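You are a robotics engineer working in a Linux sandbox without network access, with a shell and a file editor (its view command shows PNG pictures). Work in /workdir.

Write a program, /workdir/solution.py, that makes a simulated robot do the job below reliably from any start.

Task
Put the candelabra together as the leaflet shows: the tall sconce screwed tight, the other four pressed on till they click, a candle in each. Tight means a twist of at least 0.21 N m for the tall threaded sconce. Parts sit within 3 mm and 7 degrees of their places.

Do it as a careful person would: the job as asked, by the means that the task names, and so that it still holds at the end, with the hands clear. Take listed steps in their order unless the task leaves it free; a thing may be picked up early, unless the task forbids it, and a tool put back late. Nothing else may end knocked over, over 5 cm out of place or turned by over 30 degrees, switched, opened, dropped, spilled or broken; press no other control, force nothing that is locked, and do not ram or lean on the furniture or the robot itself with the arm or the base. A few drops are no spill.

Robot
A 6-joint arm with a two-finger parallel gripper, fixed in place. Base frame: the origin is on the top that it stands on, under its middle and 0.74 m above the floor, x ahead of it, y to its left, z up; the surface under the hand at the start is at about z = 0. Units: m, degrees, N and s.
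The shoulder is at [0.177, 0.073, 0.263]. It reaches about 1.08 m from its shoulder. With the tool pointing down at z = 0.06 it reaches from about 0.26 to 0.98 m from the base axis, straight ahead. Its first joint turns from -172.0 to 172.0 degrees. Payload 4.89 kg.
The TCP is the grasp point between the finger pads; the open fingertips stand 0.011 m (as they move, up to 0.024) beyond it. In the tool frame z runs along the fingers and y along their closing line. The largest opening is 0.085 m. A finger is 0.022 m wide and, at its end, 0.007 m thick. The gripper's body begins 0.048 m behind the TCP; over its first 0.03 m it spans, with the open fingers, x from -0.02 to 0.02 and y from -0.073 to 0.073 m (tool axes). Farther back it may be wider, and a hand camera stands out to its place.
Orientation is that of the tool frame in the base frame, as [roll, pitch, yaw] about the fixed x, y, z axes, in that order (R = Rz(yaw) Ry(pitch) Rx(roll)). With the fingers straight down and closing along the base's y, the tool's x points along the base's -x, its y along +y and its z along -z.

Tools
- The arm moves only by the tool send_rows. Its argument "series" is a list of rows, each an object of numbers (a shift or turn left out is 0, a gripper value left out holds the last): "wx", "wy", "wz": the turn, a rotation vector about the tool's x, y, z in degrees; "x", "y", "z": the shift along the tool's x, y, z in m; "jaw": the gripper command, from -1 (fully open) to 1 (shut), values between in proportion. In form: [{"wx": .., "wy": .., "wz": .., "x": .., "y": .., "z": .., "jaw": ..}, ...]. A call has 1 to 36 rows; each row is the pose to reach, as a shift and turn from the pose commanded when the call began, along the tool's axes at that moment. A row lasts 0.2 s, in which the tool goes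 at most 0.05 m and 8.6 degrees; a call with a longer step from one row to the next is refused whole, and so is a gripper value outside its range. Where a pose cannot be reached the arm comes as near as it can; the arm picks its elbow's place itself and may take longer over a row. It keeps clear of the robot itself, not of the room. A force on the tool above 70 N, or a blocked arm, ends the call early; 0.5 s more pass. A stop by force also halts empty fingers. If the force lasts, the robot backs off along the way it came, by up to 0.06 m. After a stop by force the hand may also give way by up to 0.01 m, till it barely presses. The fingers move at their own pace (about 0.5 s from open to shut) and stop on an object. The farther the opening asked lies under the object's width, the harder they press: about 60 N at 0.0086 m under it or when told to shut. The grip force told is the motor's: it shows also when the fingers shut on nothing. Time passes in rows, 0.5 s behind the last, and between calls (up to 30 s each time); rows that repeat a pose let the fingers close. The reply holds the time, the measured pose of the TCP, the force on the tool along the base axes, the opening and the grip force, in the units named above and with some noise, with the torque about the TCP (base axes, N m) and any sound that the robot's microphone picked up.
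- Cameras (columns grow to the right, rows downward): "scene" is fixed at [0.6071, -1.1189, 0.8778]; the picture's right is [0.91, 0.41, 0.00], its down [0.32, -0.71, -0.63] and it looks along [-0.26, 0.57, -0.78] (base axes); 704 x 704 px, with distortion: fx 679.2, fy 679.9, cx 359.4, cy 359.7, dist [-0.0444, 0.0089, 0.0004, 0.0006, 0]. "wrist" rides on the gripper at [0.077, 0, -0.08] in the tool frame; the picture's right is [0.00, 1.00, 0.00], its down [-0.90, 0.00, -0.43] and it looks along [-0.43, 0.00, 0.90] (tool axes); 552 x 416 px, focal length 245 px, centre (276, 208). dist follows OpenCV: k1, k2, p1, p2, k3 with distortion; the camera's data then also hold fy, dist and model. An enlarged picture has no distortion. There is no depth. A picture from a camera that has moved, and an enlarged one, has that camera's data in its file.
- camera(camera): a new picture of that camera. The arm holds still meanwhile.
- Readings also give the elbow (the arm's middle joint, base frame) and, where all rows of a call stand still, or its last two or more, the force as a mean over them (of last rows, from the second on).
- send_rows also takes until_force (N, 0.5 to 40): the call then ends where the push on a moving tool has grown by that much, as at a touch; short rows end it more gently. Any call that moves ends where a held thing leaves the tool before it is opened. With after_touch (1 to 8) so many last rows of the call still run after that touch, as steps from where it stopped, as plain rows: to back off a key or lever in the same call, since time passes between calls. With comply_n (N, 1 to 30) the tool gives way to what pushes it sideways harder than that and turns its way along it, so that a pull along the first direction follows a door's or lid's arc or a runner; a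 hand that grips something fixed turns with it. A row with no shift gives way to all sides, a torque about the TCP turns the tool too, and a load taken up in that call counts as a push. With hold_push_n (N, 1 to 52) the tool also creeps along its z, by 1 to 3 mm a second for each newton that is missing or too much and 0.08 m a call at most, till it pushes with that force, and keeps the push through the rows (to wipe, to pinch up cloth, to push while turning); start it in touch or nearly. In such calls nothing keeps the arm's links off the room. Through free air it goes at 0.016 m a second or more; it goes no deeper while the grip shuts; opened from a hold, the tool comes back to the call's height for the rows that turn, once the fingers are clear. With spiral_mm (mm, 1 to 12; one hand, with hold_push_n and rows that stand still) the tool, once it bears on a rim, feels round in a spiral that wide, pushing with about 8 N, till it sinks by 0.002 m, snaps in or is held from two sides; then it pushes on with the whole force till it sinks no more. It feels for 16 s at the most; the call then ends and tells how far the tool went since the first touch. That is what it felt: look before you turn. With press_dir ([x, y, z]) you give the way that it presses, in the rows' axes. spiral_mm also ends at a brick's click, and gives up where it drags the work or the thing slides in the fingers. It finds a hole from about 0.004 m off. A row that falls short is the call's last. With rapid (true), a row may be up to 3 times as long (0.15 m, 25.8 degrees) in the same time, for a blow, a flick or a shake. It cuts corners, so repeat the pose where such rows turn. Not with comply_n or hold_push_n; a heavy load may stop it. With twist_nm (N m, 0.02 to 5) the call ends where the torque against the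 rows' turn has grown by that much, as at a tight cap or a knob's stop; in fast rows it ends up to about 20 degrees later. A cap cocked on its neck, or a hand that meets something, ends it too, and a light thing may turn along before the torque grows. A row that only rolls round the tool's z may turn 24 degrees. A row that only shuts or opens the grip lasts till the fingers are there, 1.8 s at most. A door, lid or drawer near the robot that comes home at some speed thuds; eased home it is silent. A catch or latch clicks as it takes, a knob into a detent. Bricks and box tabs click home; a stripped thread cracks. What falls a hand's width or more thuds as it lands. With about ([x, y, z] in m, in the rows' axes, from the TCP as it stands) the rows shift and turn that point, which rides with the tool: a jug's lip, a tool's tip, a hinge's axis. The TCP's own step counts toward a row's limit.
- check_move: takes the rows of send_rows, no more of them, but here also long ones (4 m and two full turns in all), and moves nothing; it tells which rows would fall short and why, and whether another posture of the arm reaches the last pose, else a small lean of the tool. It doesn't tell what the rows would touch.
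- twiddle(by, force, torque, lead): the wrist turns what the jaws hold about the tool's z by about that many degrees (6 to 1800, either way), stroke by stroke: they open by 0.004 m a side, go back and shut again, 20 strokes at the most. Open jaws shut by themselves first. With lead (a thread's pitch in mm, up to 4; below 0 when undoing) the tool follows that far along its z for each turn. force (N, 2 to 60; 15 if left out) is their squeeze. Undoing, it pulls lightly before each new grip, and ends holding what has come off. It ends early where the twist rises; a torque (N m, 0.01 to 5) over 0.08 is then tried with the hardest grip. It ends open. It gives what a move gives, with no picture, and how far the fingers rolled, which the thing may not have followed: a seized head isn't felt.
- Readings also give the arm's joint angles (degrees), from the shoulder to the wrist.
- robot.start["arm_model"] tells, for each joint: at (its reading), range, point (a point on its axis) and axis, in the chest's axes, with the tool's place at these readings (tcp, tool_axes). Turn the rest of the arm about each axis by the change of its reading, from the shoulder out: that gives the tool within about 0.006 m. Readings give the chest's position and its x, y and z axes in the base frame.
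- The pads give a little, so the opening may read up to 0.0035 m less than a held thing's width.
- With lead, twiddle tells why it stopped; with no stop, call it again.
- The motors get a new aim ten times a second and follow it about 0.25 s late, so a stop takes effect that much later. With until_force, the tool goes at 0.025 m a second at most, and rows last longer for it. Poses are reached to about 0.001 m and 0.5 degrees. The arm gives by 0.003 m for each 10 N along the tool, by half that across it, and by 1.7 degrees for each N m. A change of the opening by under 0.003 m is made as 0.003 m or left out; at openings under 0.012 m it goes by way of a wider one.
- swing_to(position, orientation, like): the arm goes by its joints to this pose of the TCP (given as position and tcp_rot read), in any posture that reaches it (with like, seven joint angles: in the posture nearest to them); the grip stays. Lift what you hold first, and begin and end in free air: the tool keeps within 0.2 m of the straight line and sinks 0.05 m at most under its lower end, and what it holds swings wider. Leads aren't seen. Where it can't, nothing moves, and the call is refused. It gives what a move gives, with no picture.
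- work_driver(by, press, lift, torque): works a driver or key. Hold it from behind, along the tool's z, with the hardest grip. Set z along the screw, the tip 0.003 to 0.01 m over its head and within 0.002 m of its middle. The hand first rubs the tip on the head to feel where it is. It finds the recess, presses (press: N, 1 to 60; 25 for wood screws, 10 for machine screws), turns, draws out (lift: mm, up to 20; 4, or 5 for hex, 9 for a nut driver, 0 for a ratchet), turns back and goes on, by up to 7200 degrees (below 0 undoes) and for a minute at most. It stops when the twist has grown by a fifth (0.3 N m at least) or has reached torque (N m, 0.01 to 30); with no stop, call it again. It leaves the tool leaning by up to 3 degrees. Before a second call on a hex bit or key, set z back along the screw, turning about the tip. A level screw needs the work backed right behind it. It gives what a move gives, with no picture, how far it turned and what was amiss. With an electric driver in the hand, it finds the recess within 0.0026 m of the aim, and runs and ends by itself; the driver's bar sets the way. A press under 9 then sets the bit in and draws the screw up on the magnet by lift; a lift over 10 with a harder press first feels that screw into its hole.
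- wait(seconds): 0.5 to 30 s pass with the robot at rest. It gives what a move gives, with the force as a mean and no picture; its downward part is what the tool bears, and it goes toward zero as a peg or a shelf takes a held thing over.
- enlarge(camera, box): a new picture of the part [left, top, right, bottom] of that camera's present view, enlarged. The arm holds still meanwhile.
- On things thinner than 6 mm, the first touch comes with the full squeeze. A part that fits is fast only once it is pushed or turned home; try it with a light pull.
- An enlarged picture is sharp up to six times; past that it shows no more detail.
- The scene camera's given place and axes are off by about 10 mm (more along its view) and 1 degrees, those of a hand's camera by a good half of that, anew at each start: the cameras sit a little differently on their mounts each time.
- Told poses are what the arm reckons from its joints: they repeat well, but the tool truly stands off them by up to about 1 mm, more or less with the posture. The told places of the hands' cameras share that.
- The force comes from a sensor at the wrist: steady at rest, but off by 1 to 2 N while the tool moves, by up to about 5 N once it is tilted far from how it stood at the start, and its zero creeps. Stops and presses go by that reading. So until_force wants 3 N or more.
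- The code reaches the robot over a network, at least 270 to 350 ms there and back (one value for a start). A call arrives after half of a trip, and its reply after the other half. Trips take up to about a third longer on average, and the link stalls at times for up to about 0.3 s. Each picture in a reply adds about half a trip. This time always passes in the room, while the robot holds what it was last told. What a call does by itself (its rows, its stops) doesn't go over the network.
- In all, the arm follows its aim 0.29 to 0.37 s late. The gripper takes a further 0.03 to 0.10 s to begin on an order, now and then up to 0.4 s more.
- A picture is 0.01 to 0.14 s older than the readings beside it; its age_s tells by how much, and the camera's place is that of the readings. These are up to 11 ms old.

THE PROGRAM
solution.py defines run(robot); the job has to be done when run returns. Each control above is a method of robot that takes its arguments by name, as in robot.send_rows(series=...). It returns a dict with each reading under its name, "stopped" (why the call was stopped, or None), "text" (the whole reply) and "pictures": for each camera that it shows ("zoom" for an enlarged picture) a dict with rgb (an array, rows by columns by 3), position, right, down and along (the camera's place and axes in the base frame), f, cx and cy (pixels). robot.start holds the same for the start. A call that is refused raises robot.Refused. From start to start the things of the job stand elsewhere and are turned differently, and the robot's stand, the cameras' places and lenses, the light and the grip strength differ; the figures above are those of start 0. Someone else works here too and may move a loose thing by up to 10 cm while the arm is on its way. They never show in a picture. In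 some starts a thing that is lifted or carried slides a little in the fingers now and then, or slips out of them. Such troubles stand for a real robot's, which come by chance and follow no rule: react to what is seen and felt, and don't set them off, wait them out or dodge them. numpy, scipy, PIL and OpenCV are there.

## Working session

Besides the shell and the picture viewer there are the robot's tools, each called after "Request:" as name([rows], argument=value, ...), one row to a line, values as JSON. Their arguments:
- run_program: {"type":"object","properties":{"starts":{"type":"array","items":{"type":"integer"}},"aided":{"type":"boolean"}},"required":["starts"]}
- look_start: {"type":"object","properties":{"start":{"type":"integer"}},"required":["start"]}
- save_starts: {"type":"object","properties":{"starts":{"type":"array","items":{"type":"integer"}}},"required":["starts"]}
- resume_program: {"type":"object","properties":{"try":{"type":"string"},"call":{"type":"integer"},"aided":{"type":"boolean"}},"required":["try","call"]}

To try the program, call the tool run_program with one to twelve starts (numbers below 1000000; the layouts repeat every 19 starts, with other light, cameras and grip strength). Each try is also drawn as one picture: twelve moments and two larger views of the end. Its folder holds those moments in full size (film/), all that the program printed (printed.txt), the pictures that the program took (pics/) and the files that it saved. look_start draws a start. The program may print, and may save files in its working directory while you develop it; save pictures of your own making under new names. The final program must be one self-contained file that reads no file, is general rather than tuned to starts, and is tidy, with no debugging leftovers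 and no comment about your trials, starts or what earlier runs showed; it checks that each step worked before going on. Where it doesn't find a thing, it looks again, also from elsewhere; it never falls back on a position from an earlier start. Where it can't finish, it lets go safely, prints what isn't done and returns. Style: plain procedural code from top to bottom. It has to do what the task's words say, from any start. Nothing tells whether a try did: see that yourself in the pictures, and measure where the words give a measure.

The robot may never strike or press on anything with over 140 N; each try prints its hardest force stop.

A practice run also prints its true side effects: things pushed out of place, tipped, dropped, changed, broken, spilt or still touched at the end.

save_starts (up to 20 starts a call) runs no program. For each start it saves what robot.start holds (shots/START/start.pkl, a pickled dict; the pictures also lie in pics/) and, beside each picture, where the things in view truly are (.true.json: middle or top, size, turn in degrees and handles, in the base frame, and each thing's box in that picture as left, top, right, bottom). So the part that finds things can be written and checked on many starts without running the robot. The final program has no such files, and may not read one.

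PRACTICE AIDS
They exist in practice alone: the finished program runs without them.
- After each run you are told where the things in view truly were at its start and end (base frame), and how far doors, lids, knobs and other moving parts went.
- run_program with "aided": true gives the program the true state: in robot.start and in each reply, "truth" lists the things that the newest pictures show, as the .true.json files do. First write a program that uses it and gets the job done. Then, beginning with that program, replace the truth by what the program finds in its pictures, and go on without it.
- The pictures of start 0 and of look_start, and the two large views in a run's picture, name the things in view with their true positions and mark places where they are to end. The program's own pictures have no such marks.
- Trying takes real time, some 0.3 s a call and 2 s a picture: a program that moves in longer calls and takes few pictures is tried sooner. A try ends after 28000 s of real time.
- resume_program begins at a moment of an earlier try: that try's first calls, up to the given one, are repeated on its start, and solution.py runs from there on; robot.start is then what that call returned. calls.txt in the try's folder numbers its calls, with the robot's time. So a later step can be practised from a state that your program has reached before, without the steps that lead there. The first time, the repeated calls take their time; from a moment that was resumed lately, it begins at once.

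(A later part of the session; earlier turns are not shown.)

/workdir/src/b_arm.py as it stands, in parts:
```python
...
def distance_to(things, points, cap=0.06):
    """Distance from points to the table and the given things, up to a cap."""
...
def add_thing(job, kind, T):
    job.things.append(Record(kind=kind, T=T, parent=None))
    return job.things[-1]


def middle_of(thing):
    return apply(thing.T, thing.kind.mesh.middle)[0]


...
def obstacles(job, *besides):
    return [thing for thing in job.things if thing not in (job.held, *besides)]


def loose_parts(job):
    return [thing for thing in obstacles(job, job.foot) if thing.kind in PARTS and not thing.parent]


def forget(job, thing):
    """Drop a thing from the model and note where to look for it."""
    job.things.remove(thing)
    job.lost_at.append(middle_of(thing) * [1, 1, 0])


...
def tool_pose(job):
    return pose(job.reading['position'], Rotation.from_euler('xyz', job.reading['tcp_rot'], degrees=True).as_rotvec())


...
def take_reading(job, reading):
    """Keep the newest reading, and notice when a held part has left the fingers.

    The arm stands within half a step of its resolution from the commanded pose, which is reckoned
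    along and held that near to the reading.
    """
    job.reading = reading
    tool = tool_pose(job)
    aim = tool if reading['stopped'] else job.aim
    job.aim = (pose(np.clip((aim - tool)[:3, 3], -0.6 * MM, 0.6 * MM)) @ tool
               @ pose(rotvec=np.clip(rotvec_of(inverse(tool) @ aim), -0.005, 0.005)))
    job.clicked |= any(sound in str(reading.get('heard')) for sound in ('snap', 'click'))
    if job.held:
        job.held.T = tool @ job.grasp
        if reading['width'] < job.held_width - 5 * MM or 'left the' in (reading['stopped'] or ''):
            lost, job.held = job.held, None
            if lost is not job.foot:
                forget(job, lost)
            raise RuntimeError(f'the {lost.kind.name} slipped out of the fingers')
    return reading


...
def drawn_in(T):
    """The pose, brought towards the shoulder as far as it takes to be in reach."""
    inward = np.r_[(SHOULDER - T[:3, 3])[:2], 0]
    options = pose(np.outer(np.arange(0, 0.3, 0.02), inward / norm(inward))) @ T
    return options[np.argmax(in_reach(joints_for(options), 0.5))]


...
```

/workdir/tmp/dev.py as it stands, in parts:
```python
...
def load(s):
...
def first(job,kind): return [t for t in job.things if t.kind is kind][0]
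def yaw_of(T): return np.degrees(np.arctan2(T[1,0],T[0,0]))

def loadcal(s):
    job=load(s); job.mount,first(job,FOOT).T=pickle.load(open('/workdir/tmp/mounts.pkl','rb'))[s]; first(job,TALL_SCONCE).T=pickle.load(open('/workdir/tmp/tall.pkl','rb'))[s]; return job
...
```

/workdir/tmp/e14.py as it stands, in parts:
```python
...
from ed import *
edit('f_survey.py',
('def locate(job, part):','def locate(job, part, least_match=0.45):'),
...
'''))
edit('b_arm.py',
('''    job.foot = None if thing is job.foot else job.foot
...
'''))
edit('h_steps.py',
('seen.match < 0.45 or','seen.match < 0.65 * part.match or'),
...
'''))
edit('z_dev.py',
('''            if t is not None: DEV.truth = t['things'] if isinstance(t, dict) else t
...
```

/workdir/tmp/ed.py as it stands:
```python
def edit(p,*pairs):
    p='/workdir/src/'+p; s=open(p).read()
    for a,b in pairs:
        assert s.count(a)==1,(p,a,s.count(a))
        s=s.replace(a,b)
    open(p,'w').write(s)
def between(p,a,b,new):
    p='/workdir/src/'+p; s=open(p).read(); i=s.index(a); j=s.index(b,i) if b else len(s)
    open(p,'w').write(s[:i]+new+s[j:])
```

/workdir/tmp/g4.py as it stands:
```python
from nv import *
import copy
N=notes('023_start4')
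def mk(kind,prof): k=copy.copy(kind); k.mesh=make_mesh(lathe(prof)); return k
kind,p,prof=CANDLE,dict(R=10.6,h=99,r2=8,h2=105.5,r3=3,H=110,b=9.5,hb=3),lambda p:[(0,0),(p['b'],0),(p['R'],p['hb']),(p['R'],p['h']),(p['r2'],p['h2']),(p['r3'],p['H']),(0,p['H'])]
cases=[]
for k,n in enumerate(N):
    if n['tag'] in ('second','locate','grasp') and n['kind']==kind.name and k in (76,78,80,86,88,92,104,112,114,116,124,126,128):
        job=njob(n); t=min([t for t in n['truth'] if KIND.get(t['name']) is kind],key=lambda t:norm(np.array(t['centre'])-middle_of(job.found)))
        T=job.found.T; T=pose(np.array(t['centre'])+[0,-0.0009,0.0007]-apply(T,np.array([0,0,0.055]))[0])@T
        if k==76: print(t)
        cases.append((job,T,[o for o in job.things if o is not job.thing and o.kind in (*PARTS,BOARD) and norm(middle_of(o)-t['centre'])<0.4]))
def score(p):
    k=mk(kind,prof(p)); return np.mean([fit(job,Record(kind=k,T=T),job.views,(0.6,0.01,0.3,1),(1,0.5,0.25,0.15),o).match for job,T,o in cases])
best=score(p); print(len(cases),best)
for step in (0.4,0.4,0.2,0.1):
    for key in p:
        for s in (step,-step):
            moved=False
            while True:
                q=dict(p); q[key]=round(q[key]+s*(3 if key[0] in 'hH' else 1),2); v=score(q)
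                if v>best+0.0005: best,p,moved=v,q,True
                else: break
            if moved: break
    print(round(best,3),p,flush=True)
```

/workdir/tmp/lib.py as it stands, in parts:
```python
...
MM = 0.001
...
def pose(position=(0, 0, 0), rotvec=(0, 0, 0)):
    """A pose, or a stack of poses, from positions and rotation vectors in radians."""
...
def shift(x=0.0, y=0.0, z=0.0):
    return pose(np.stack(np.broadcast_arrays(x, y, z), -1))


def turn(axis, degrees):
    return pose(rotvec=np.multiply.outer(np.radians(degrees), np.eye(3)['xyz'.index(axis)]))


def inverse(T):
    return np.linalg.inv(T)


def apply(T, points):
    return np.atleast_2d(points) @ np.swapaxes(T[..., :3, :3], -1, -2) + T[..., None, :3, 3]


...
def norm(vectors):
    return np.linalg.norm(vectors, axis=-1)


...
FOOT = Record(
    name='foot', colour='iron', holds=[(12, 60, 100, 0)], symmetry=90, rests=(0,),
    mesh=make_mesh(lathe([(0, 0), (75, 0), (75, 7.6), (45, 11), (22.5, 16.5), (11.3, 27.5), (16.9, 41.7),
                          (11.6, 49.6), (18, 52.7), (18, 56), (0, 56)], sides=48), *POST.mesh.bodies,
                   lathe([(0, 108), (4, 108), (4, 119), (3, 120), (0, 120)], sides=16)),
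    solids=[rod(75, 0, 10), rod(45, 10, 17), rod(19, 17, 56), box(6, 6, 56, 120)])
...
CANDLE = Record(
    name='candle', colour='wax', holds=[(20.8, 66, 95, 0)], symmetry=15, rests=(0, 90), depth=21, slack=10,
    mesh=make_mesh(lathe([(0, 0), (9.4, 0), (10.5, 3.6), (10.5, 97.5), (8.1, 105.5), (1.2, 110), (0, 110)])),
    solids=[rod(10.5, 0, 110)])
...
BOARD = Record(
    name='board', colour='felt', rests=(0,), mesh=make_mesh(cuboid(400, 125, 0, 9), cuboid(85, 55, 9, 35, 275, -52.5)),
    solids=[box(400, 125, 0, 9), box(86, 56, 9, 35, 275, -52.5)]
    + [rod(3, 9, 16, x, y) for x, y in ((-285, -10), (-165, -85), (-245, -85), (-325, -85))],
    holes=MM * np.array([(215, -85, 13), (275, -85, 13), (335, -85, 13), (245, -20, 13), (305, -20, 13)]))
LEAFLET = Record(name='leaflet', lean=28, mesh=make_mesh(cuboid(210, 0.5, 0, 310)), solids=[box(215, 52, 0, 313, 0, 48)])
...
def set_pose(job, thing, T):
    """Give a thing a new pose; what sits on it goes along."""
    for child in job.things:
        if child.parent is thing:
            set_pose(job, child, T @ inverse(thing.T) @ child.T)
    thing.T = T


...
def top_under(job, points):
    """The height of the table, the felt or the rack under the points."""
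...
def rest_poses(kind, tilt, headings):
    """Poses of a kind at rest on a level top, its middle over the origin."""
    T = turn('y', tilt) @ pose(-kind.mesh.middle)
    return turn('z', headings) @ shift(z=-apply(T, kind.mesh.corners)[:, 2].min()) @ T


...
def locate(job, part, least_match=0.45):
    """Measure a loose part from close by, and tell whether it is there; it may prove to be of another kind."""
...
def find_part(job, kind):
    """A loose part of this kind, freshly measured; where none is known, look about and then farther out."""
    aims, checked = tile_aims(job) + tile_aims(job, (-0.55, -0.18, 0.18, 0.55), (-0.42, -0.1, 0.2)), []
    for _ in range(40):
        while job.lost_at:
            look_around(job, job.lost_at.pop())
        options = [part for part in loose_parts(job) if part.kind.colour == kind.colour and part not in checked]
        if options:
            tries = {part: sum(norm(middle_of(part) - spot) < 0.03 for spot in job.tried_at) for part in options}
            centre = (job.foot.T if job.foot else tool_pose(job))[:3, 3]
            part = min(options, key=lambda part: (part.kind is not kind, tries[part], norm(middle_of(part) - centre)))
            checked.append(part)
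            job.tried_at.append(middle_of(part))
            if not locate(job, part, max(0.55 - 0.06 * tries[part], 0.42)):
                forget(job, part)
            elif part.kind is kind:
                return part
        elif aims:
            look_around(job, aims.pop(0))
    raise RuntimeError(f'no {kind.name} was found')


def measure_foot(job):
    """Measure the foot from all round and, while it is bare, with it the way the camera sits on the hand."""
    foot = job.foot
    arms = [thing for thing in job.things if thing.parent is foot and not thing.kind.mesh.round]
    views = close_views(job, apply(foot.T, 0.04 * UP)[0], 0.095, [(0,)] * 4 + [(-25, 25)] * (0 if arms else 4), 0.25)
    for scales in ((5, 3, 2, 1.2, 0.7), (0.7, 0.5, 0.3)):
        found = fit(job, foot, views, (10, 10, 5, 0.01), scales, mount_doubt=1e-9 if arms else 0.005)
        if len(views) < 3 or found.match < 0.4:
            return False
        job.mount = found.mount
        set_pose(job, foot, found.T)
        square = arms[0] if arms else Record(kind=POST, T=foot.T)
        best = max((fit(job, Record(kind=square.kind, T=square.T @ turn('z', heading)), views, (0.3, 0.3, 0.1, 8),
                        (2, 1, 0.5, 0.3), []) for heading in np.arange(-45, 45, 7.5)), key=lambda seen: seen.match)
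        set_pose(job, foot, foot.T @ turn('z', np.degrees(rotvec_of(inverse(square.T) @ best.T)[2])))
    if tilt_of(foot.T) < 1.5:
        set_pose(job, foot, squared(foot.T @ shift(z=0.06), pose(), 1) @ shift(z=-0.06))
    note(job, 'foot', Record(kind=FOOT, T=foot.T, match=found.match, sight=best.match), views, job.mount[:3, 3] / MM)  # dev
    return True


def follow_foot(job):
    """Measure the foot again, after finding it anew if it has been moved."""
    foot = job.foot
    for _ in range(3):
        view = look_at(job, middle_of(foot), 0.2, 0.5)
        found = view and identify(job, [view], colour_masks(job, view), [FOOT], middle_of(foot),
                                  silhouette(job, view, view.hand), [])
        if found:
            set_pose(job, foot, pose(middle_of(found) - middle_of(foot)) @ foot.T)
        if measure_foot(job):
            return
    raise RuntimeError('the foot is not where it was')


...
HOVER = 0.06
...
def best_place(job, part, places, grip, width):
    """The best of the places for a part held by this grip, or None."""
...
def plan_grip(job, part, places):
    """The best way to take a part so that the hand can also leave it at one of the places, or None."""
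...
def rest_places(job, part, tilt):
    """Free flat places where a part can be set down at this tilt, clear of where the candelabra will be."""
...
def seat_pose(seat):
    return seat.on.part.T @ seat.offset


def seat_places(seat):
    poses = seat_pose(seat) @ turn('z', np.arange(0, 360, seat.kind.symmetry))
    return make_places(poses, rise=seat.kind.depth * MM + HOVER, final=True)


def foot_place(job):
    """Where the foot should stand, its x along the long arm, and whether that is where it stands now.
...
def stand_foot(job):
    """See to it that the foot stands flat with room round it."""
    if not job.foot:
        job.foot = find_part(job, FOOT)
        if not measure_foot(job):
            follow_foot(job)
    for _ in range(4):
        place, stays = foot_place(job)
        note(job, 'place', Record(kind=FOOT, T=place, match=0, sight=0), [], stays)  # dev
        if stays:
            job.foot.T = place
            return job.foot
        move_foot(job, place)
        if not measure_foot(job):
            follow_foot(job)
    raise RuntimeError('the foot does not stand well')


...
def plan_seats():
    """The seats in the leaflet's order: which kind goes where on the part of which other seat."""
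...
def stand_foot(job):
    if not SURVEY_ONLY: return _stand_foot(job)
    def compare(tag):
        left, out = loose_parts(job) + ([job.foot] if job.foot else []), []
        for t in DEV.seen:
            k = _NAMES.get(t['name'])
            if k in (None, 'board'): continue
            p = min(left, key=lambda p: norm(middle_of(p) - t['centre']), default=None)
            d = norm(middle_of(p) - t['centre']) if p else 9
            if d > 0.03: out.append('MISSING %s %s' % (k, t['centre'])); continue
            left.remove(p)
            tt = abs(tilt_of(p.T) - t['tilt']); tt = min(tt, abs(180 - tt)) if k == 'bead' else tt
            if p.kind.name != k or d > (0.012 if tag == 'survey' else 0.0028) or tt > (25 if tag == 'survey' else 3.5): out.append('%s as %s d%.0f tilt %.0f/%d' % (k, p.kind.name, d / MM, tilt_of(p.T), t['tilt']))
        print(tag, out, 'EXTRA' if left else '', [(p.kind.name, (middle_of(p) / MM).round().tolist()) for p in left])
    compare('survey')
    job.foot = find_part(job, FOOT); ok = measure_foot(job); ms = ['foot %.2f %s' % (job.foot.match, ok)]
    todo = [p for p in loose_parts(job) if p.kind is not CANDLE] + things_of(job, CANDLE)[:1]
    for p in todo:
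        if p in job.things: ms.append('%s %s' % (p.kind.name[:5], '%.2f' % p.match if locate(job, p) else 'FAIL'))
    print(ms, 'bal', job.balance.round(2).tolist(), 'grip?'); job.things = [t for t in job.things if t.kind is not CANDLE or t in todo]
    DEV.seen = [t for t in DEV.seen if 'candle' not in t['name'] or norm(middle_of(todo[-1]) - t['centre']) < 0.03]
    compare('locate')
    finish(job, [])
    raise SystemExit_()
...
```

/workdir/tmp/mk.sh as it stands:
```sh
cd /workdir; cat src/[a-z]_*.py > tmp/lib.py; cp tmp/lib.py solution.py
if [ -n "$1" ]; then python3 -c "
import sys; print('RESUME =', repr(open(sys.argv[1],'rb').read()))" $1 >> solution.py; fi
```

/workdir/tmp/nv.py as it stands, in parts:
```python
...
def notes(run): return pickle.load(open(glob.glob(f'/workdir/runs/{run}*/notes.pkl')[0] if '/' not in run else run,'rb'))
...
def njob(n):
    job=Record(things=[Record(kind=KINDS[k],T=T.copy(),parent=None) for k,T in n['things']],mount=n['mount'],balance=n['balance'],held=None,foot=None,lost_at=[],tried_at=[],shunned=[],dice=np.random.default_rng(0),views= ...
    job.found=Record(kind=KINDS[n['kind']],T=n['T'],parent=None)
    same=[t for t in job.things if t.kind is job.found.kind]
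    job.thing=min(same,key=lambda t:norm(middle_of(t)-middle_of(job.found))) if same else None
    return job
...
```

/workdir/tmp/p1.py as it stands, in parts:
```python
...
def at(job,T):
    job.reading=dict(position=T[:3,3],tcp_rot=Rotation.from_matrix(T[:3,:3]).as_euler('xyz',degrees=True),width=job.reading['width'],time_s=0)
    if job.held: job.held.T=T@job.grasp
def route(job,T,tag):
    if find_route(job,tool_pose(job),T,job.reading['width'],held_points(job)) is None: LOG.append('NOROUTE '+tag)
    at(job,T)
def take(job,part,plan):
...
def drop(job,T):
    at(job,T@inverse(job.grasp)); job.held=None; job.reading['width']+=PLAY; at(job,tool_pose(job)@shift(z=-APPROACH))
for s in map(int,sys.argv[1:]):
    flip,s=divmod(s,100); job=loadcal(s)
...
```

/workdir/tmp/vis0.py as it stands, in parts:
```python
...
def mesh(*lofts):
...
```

```bash
cd /workdir; for s in 20 21 29 28; do grep '^#' runs/031_start$s/trace.txt | grep -E ' foot at' | cut -c1-190; done; python3 tmp/nv.py 031_start20 3 520 1 2 3
```

```text
# 1 [23] 63s locate foot at [ 431.7 -553.4   68.5] tilt 5.6 yaw 10.9 m0.42 s1.00 10 err [-1.3 -0.4  0.5] ttilt 6 tyaw 102.0
# 2 [30] 81s locate foot at [ 430.  -553.9   69. ] tilt 4.3 yaw -2.2 m0.38 s1.00 10 err [-3.  -0.9  1. ] ttilt 6 tyaw 102.0
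# 7 [51] 134s locate foot at [ 430.8 -553.5   67.6] tilt 3.9 yaw -1.8 m0.41 s1.00 10 err [-2.2 -0.5 -0.4] ttilt 6 tyaw 102.0
# 8 [58] 152s locate foot at [ 432.7 -553.5   67.3] tilt 5.2 yaw -1.2 m0.42 s1.00 10 err [-0.3 -0.5 -0.7] ttilt 6 tyaw 102.0
# 9 [58] 152s rested foot at [ 432.7 -553.7   68.1] tilt 5.2 yaw -1.9 m0.00 s0.00 -0.9 err [-0.3 -0.7  0.1] ttilt 6 tyaw 102.0
# 10 [76] 193s foot foot at [ 432.5 -553.    68.1] tilt 6.6 yaw 12.7 m0.66 s0.56 [ 1.2 -4.6  4.7] err [-0.5  0.   0.1] ttilt 6 tyaw 102.0
# 1 [23] 62s locate foot at [614.6 161.7  68.8] tilt 0.9 yaw 0.9 m0.50 s0.99 20 err [-0.4 -1.3 -0.2] ttilt 0 tyaw 45.0
# 2 [30] 79s locate foot at [615.3 162.4  68.6] tilt 0.3 yaw -0.5 m0.53 s1.00 20 err [ 0.3 -0.6 -0.4] ttilt 0 tyaw 45.0
# 3 [30] 79s rested foot at [615.6 162.7  69. ] tilt 0.0 yaw -0.6 m0.00 s0.00 -0.4 err [ 0.6 -0.3 -0. ] ttilt 0 tyaw 45.0
# 4 [49] 133s foot foot at [615.4 162.3  69.7] tilt 0.0 yaw 45.1 m0.70 s0.59 [5.  0.4 2.7] err [ 0.4 -0.7  0.7] ttilt 0 tyaw 45.0
# 1 [21] 53s locate foot at [ 338.2 -529.    69.1] tilt 0.1 yaw 17.0 m0.52 s1.00 20 err [2.2 1.  0.1] ttilt 0 tyaw 108.0
# 2 [28] 70s locate foot at [ 336.8 -529.6   69.8] tilt 0.9 yaw 4.7 m0.51 s1.00 20 err [0.8 0.4 0.8] ttilt 0 tyaw 108.0
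# 3 [28] 70s rested foot at [ 337.8 -529.3   69. ] tilt 0.0 yaw 4.8 m0.00 s0.00 0.8 err [1.8 0.7 0. ] ttilt 0 tyaw 108.0
# 4 [47] 122s foot foot at [ 336.9 -529.6   69. ] tilt 0.0 yaw 17.7 m0.72 s0.62 [-2.8 -2.2 -4.3] err [0.9 0.4 0. ] ttilt 0 tyaw 108.0
# 1 [23] 66s locate foot at [ 393.6 -570.4   70. ] tilt 0.2 yaw -4.9 m0.58 s1.00 20 err [0.6 0.6 1. ] ttilt 0 tyaw -115.0
# 2 [23] 66s rested foot at [ 393.8 -570.6   69. ] tilt 0.0 yaw -5.4 m0.00 s0.00 1.0 err [0.8 0.4 0. ] ttilt 0 tyaw -115.0
# 3 [42] 115s foot foot at [ 393.5 -570.4   69.3] tilt 0.0 yaw -25.1 m0.72 s0.64 [ 0.5 -7.4 -7.8] err [0.5 0.6 0.3] ttilt 0 tyaw -115.0
```

View /workdir/tmp/g.png

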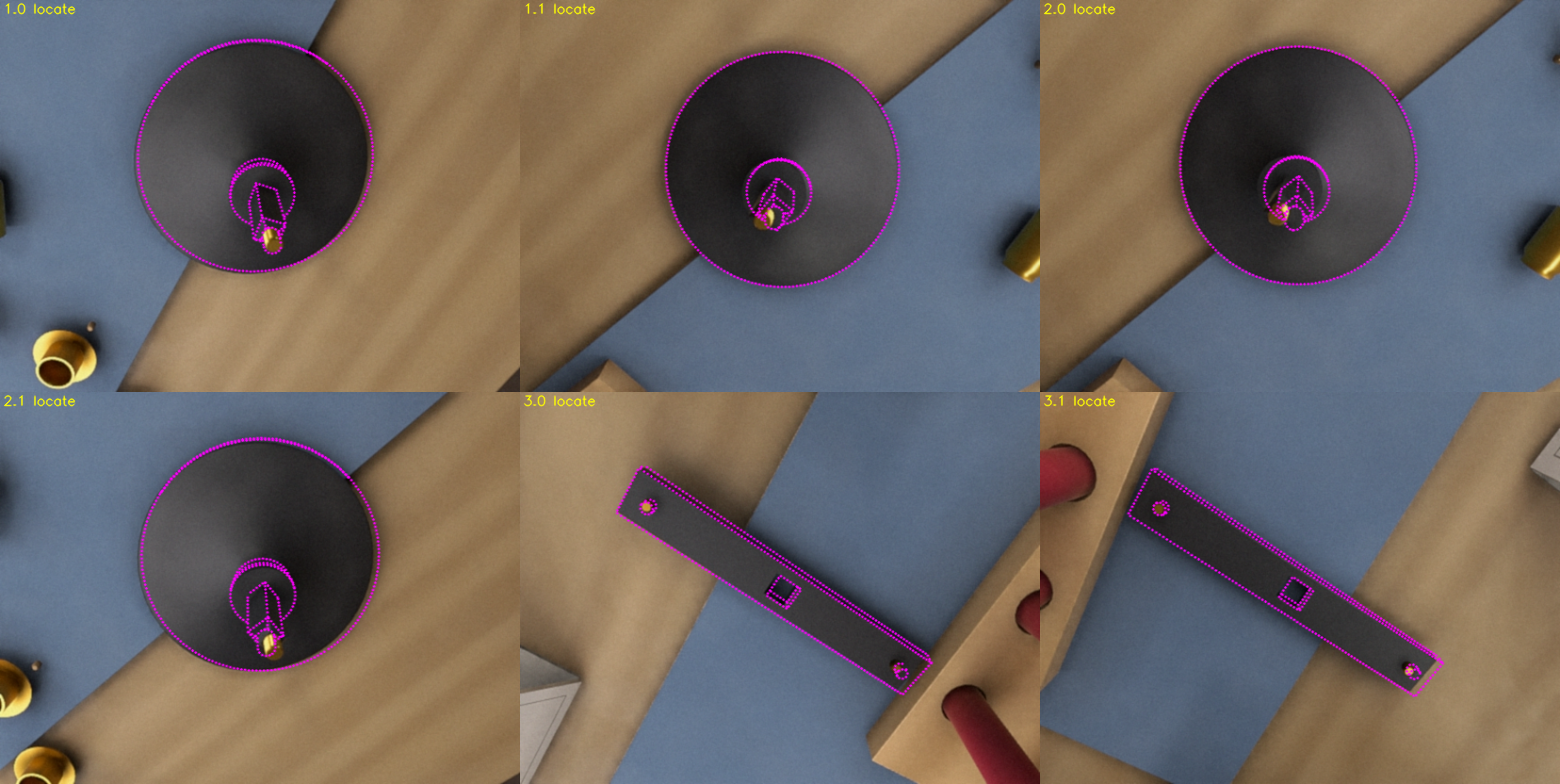

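```bash
cd /workdir && cat > tmp/e15.py <<'EOF'
import sys; sys.path.insert(0,'/workdir/tmp')
from ed import *
edit('f_survey.py',
('''            if not locate(job, part, max(0.55 - 0.06 * tries[part], 0.42)):
''','''            if not (measure_foot(job, part) if part.kind is FOOT else locate(job, part, max(0.55 - 0.06 * tries[part], 0.42))):
'''),
('def measure_foot(job):','def measure_foot(job, foot):'),
('''    foot = job.foot
    arms = [''','''    arms = ['''),
('''        job.mount = found.mount
        set_pose(job, foot, found.T)
''','''        job.mount, foot.match = found.mount, found.match
        set_pose(job, foot, found.T)
'''),
('''        if measure_foot(job):
            return
''','''        if measure_foot(job, foot):
            return
'''))
edit('h_steps.py',
('''    if not job.foot:
        job.foot = find_part(job, FOOT)
        if not measure_foot(job):
            follow_foot(job)
''','''    job.foot = job.foot or find_part(job, FOOT)
'''),
('''        if not measure_foot(job):
            follow_foot(job)
    raise''','''        if not measure_foot(job, job.foot):
            follow_foot(job)
    raise'''),
('''        measure_foot(job)
''','''        measure_foot(job, job.foot)
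'''))
edit('z_dev.py',('ok = measure_foot(job);','ok = True;'))
EOF
python3 tmp/e15.py; sh tmp/mk.sh; cat > tmp/q3.py <<'EOF'
from nv import *
import lib
for run in sorted(glob.glob('/workdir/runs/031_start*/notes.pkl'))+['/workdir/runs/028_start16/notes.pkl']:
    N=pickle.load(open(run,'rb')); sv=N[0]; n=[n for n in N if n['tag']=='foot'][0]
    job=njob(n); ref=job.thing.T.copy(); refm=job.mount; out=[]
    T0=[T for k,T in sv['things'] if k=='foot'][0]
    lib.close_views=lambda *a:job.views; lib.note=lambda *a:None
    rng=np.random.default_rng(0)
    for k in range(3):
        job.mount=sv['mount']; job.thing.T=T0 if k==0 else pose(rng.normal(0,0.004,3)*[1,1,0.5])@T0@pose(rotvec=rng.normal(0,0.05,3))
        d0=norm((job.thing.T@shift(z=0.12)-ref@shift(z=0.12))[:3,3])/MM
        ok=lib.measure_foot(job,job.thing)
        out.append('%s top0 %.0f m%.2f d%.1f top%.1f h%.1f mnt%.1f'%(ok,d0,getattr(job.thing,'match',0),norm((job.thing.T-ref)[:3,3])/MM,norm((job.thing.T@shift(z=0.12)-ref@shift(z=0.12))[:3,3])/MM,(yaw_of(inverse(ref)@job.thing.T)+45)%90-45,norm((job.mount-refm)[:3,3])/MM))
    print(run[14:25],' | '.join(out),flush=True)
EOF
python3 tmp/q3.py
```

```text
031_start19 True top0 1 m0.66 d0.0 top0.0 h-0.0 mnt0.0 | True top0 2 m0.66 d0.0 top0.0 h0.0 mnt0.0 | True top0 12 m0.66 d0.0 top0.0 h-0.0 mnt0.1
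031_start20 True top0 5 m0.66 d0.0 top0.0 h-0.1 mnt0.2 | True top0 7 m0.66 d0.0 top0.0 h-0.1 mnt0.1 | True top0 13 m0.66 d0.0 top0.0 h-0.1 mnt0.2
031_start21 True top0 1 m0.70 d0.0 top0.0 h-0.0 mnt0.0 | True top0 2 m0.70 d0.0 top0.0 h0.1 mnt0.0 | True top0 13 m0.70 d0.0 top0.0 h-0.1 mnt0.0
031_start22 True top0 3 m0.72 d0.0 top0.0 h-0.1 mnt0.1 | True top0 5 m0.72 d0.0 top0.0 h-0.1 mnt0.1 | True top0 13 m0.72 d0.0 top0.0 h-0.1 mnt0.1
031_start23 True top0 0 m0.73 d0.0 top0.0 h0.2 mnt0.2 | True top0 3 m0.74 d0.0 top0.0 h0.1 mnt0.2 | True top0 12 m0.74 d0.0 top0.0 h0.1 mnt0.2
031_start24 True top0 1 m0.72 d0.0 top0.0 h-0.0 mnt0.1 | True top0 4 m0.72 d0.0 top0.0 h-0.0 mnt0.1 | True top0 11 m0.72 d0.0 top0.0 h-0.0 mnt0.0
031_start25 True top0 2 m0.70 d0.0 top0.0 h0.0 mnt0.0 | True top0 5 m0.70 d0.0 top0.0 h-0.0 mnt0.0 | True top0 10 m0.70 d0.0 top0.0 h0.0 mnt0.0
031_start27 True top0 1 m0.71 d0.0 top0.0 h-0.0 mnt0.0 | True top0 3 m0.71 d0.0 top0.0 h0.0 mnt0.0 | True top0 12 m0.71 d0.0 top0.0 h0.1 mnt0.0
031_start28 True top0 1 m0.72 d0.0 top0.0 h-0.0 mnt0.0 | True top0 3 m0.72 d0.0 top0.0 h-0.0 mnt0.0 | True top0 11 m0.72 d0.0 top0.0 h-0.0 mnt0.0
031_start29 True top0 2 m0.72 d0.0 top0.0 h0.0 mnt0.1 | True top0 5 m0.72 d0.0 top0.0 h-0.0 mnt0.1 | True top0 10 m0.72 d0.0 top0.0 h0.0 mnt0.1
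031_start30 True top0 1 m0.66 d0.0 top0.0 h-0.0 mnt0.1 | True top0 3 m0.66 d0.0 top0.0 h-0.1 mnt0.1 | True top0 12 m0.66 d0.0 top0.0 h0.2 mnt0.1
028_start16 True top0 3 m0.66 d0.0 top0.0 h0.1 mnt0.1 | True top0 4 m0.66 d0.0 top0.0 h0.1 mnt0.1 | True top0 12 m0.66 d0.0 top0.0 h0.1 mnt0.1
```

```bash
cd /workdir && sh tmp/mk.sh; echo "DROPS = ['long arm','bead','short arm','tall sconce','drip sconce','drip sconce','candle','candle']" >> solution.py
```

```text
(no output)
```

Request:
run_program(starts=[42], aided=true)

```text
start 42: the program ran to its end; ended at 1769 s after 698 calls; force stops 0; side effects: ca cup short b was dropped, not set down; ca long was dropped, not set down; ca short was dropped, not set down; picture: runs/032_start42/film.png
truly, at the start (base frame, m): iron candelabra foot middle [0.306, -0.462, 0.069], turned -99.0 degrees; long cross arm middle [0.215, -0.72, 0.018], turned 90.0 degrees; short red candle middle [0.38, -0.285, 0.068], turned 90.0 degrees; short red candle middle [0.38, -0.225, 0.068], turned 90.0 degrees; short cross arm middle [0.22, -0.265, 0.018], turned 90.0 degrees; short red candle middle [0.38, -0.165, 0.068], turned 90.0 degrees; short red candle middle [0.315, -0.255, 0.068], turned 90.0 degrees; oak spacer bead middle [0.502, -0.715, 0.016], turned 154.0 degrees; short red candle middle [0.315, -0.195, 0.068], turned 90.0 degrees; drip sconce middle [0.301, -0.816, 0.026], turned 99.0 degrees; drip sconce middle [0.401, -0.826, 0.026], turned -140.0 degrees; drip sconce middle [0.38, -0.745, 0.026], turned 90.0 degrees; drip sconce middle [0.363, -0.595, 0.026], turned -59.0 degrees; tall threaded sconce middle [0.474, -0.379, 0.015], turned 8.0 degrees; candelabra leaflet middle [0.017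, -0.494, 0.133], turned 88.0 degrees; blue felt board middle [0.295, -0.5, 0.018], turned 90.0 degrees
truly, at the end (base frame, m): iron candelabra foot middle [0.306, -0.462, 0.069], turned -99.0 degrees; long cross arm middle [0.306, -0.462, 0.073], turned 171.0 degrees; short red candle middle [0.307, -0.462, 0.193], turned 174.0 degrees; short red candle middle [0.415, -0.478, 0.142], turned 81.0 degrees; short cross arm middle [0.307, -0.462, 0.115], turned 81.0 degrees; short red candle middle [0.295, -0.537, 0.184], turned 66.0 degrees; short red candle middle [0.197, -0.445, 0.142], turned 62.0 degrees; oak spacer bead middle [0.306, -0.462, 0.091], turned 27.0 degrees; short red candle middle [0.319, -0.388, 0.184], turned 80.0 degrees; drip sconce middle [0.415, -0.478, 0.092], turned 119.0 degrees; drip sconce middle [0.197, -0.445, 0.092], turned -158.0 degrees; drip sconce middle [0.319, -0.387, 0.134], turned 98.0 degrees; drip sconce middle [0.295, -0.537, 0.134], turned -54.0 degrees; tall threaded sconce middle [0.306, -0.462, 0.138], turned -80.0 degrees; blue felt board middle [0.295, -0.5, 0.018], turned 90.0 degrees; candelabra leaflet middle [0.017, -0.494, 0.133], turned 88.0 degrees
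Trying again: the long arm slipped out of the fingers.
Trying again: the bead slipped out of the fingers.
Trying again: the short arm slipped out of the fingers.
Trying again: the tall sconce slipped out of the fingers.
Trying again: the drip sconce slipped out of the fingers.
Trying again: the drip sconce slipped out of the fingers.
Trying again: the candle slipped out of the fingers.
Trying again: the candle slipped out of the fingers.
The candelabra is put together.
time 1769 calls 698 cpu 104
```

```bash
cd /workdir; python3 tmp/sm.py 032_start42 | cut -c1-260
```

```text
== 032_start42

   2 [35] 86s place foot at [ 307.  -462.    69.2] tilt 0.0 yaw -9.1 m0.00 s0.00 TrueCP 1 @ 35, 86 s | DROP long arm at [ 293.7 -533.6  182.8] | 
  !!   54  141.9 send n1  jaw0.15 -> p[ 293.5 -533.6  200.8] r[-179.9    0.2  150.5] f[ 0.  -0.  -0.4] t[0.04, 0.01, -0.02] w36.4 g0 thud
   9 [77] 193s place foot at [ 307.1 -461.9   68.7] tilt 0.0 yaw -9.0 m0.00 s0.00 True
   10 [85] 211s locate long arm at [ 277.4 -548.8   22.6] tilt 23.7 yaw 1.3 m0.70 s1.00 20 err [1.4 0.2 1.6] ttilt 22 tyaw -179.0CP 2 @ 102, 254 s | DROP bead at [ 331.4 -509.4  203.1] | 
  !!  117  290.4 send n1  jaw-0.18 -> p[ 331.3 -509.8  218.5] r[-179.9   -0.3   52.7] f[0.6 0.1 0. ] t[0.0, 0.08, -0.02] w50.4 g0 thud
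   22 [139] 342s locate bead at [ 297.2 -610.8   24.1] tilt 0.7 yaw -2.1 m0.78 s1.00 2 err [ 1.2  0.2 -0.9] ttilt 0 tyaw 19.0CP 3 @ 156, 381 s | DROP short arm at [ 245.5 -341.8  126.8] | 
  !!  170  419.1 send n1  jaw0.15 -> p[ 245.4 -341.5  144.7] r[-179.8    0.2   86.8] f[-0.   0.2 -0.3] t[-0.03, 0.03, -0.02] w36.4 g0 thud
   34 [192] 476s locate short arm at [ 234.3 -335.8   18.8] tilt 0.9 yaw 71.4 m0.80 s1.00 2 err [1.3 0.2 0.8] ttilt 0 tyaw 71.0CP 4 @ 210, 516 s | 
   42 [214] 525s locate tall sconce at [ 474.6 -378.4   14.3] tilt 89.6 yaw 11.7 m0.78 s1.00 2 err [ 0.6  0.6 -0.7] ttilt 90 tyaw 8.0DROP tall sconce at [ 546.4 -253.8  106.1] | 
   46 [249] 612s locate tall sconce at [ 529.5 -358.2   14.2] tilt 89.7 yaw 122.5 m0.77 s1.00 2 err [ 1.5  0.8 -0.8] ttilt 90 tyaw -11.0
   49 [267] 661s locate tall sconce at [ 560.2 -341.1   20.5] tilt 0.3 yaw -104.9 m0.76 s1.00 2 err [ 1.2  0.9 -0.5] ttilt 0 tyaw -143.0CP 5 @ 306, 863 s | DROP drip sconce at [ 337.2 -577.3  142.1] | 
  !!  319  895.6 send n1  jaw0.07 -> p[ 337.3 -577.5  165.2] r[179.9  -0.3  11.7] f[ 0.6 -0.2 -0.3] t[0.05, 0.12, -0.02] w39.6 g0 thudDROP drip sconce at [ 300.9 -543.9  193.5] | CP 6 @ 396, 1078 s | CP 7 @ 422, 1139 s | CP 8 @ 446, 1197 s | CP 9 @ 474, 1262 s
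  !!  491 1301.2 send n1  jaw0.23 -> p[ 221.1 -433.5  300.4] r[ 179.9   -0.2 -170.9] f[-0.2 -0.1 -0.5] t[0.0, -0.06, -0.02] w33.2 g0 thud
   102 [512] 1348s locate candle at [ 268.6 -352.9   19.1] tilt 89.3 yaw 121.9 m0.80 s0.99 2 err [ 0.6  0.1 -0.9] ttilt 90 tyaw -44.0DROP candle at [ 385.8 -257.3  211.9] | 
  !!  527 1395.7 send n1  jaw0.23 -> p[ 385.7 -257.5  249. ] r[179.9  -0.3 -79.1] f[-0.8 -0.5 -0.6] t[0.04, -0.1, -0.02] w33.2 g0 thudCP 10 @ 568, 1488 s | CP 11 @ 590, 1537 s | CP 12 @ 611, 1585 s | CP 13 @ 637, 1641 s | 
   140 [644] 1658s locate candle at [ 268.5 -352.4   20.3] tilt 89.8 yaw 129.8 m0.82 s0.96 2 err [0.5 0.6 0.3] ttilt 90 tyaw -44.0CP 14 @ 680, 1746 s | 
```

View /workdir/runs/032_start42/film.png

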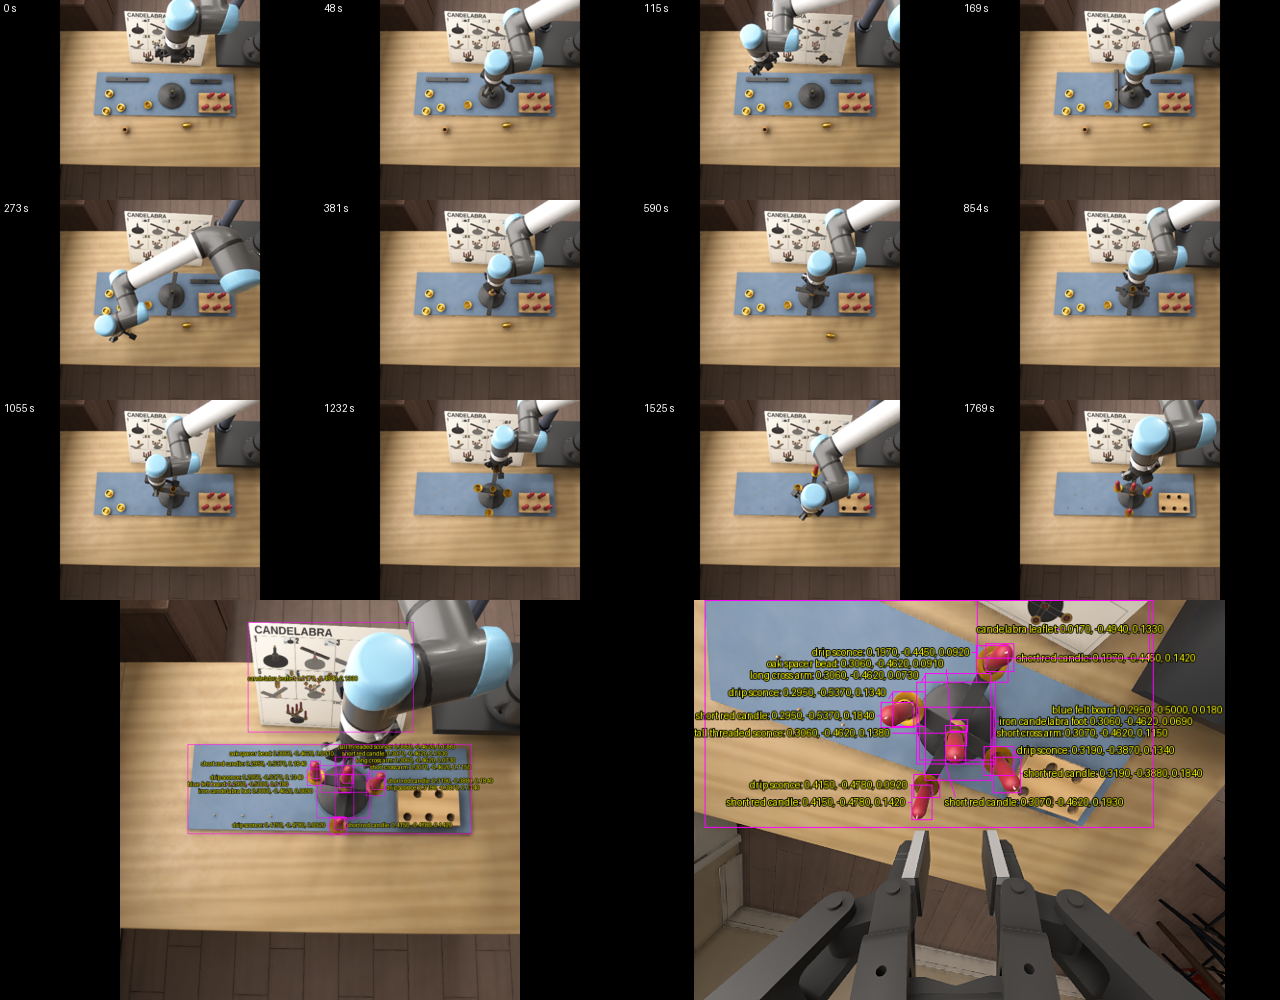

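```bash
cd /workdir && cat > tmp/e16.py <<'EOF'
import sys; sys.path.insert(0,'/workdir/tmp')
from ed import *
edit('b_arm.py',
('''        if reading['width'] < job.held_width - 5 * MM or 'left the' in (reading['stopped'] or ''):
            lost, job.held = job.held, None
            if lost is not job.foot:
                forget(job, lost)
            raise RuntimeError(f'the {lost.kind.name} slipped out of the fingers')
''','''        if reading['width'] < 4 * MM:
            lost, job.held = job.held, None
            if lost is not job.foot:
                forget(job, lost)
            raise RuntimeError(f'the {lost.kind.name} slipped out of the fingers')
        if abs(reading['width'] - job.held_width) > 5 * MM:
            job.held_width = reading['width']
            raise RuntimeError(f'the {job.held.kind.name} shifted in the fingers')
'''))
EOF
python3 tmp/e16.py; sh tmp/mk.sh
python3 - <<'EOF'
s=open('/workdir/tmp/p1.py').read()
head=s[:s.index('for s in map(int')]
open('/workdir/tmp/p6.py','w').write(head+'''
import copy
def fetch(job,seat,part0=None):
    for k in range(10):
        part=part0 or min([p for p in loose_parts(job) if p.kind is seat.kind],key=lambda p:norm(middle_of(p)-job.foot.T[:3,3]))
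        plan=plan_grip(job,part,seat_places(seat))
        if plan: break
        away = {other: norm((middle_of(other) - middle_of(part))[:2]) for other in loose_parts(job)}
        for part,tilt in [(o,t) for o in sorted(away,key=away.get) if away[o]<0.15 for t in o.kind.rests]:
            plan=plan_grip(job,part,rest_places(job,part,tilt))
            if plan: break
        else: raise RuntimeError('no grip')
        d=take(job,part,plan)
        for tilt2 in part.kind.rests:
            place=best_place(job,part,rest_places(job,part,tilt2),inverse(job.grasp),job.held_width)
            if place is not None: break
        LOG.append('%s>%d'%(part.kind.name[:4],tilt2))
        route(job,shift(z=0.03)@place@inverse(job.grasp),'aside'); drop(job,place)
    else: raise RuntimeError('loop')
    d=take(job,part,plan)
    place=best_place(job,part,seat_places(seat),inverse(job.grasp),job.held_width)
    route(job,shift(z=seat.kind.depth*MM+HOVER)@place@inverse(job.grasp),'hover '+part.kind.name); drop(job,place); part.parent=seat.on.part; seat.part=part
rng=np.random.default_rng(int(sys.argv[1]))
for s in map(int,sys.argv[2:]):
    job=loadcal(s); LOG=[]
    job.things=[t for t in job.things if t.kind is not LEAFLET]
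    job.table_room,L=pickle.load(open(f'tmp/chart{s}.pkl','rb')); add_thing(job,LEAFLET,L)
    job.foot=first(job,FOOT); job.reading=dict(width=0.085); at(job,shift(0.5,-0.3,0.4)@turn('y',180)); seats=plan_seats(); seats[0].part=job.foot
    job.foot.T=foot_place(job)[0]
    for seat in seats[1:]:
        part=min([p for p in loose_parts(job) if p.kind is seat.kind],key=lambda p:norm(middle_of(p)-job.foot.T[:3,3]))
        saved=[(t,t.T.copy(),t.parent) for t in job.things]; T0=part.T.copy(); tool=tool_pose(job)
        for tries in range(200):
            spot=T0[:3,3]+rng.uniform()*(seat_pose(seat)-T0)[:3,3]+rng.normal(0,0.05,3); spot[2]=0; spot[2]=top_under(job,spot)
            tilt=rng.choice(part.kind.rests) if part.kind is not CANDLE else 90
            T=pose(spot)@rest_poses(part.kind,tilt,rng.uniform(0,360))
            if distance_to(obstacles(job,part),apply(shift(z=0.001)@T,part.kind.mesh.corners[::3])).min()>0: break
        part.T=T; LOG=[]; t0=time.time()
        try: fetch(job,seat,part); res='ok'
        except (RuntimeError,ValueError,TypeError) as e: res='FAIL '+str(e)[:30]
        F=inverse(job.foot.T); B=inverse(first(job,BOARD).T)
        print(s,seat.kind.name,tilt,res,'%.0fs'%(time.time()-t0),LOG,'foot',(apply(F,spot)[0,:2]/MM).round(),'board',(apply(B,spot)[0,:2]/MM).round(),flush=True)
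        if res!='ok': pickle.dump(([(t.kind.name,T_ if t is not part else T,t is part,bool(p)) for t,T_,p in saved],s,seats.index(seat)),open('tmp/fail_%s_%d_%d.pkl'%(sys.argv[1],s,seats.index(seat)),'wb'))
        for t,T_,p in saved: t.T,t.parent=T_,p
        job.held=None; at(job,tool)
        part.T=seat_pose(seat); part.parent=seat.on.part; seat.part=part; at(job,drawn_in(pose(job.foot.T[:3,3]*[1,1,0]+[0,0,0.35])@turn('y',180)))
''')
EOF
cp tmp/lib.py tmp/lib_bak.py; nohup python3 tmp/p6.py 1 0 1 2 3 4 5 6 7 8 9 10 11 12 13 14 15 16 17 18 > tmp/mc1.txt 2>&1 &
sleep 45; cat tmp/mc1.txt
```

```text
0 long arm 0 ok 1s [] foot [-36. 111.] board [-124.   -1.]
0 bead 0 ok 1s [] foot [ -8. 106.] board [-106.   21.]
0 short arm 0 ok 1s [] foot [174. -99.] board [163.  76.]
0 tall sconce 0 ok 1s [] foot [-106. -165.] board [  80. -199.]
0 drip sconce 115 ok 3s ['drip>47'] foot [-126.  132.] board [-187.  -69.]
0 drip sconce 115 ok 4s ['drip>47'] foot [-100.  -83.] board [  12. -153.]
0 drip sconce 115 ok 1s ['drip>47'] foot [-291.  112.] board [-253. -221.]
0 drip sconce 0 ok 0s [] foot [-122.   32.] board [ -99. -115.]
```

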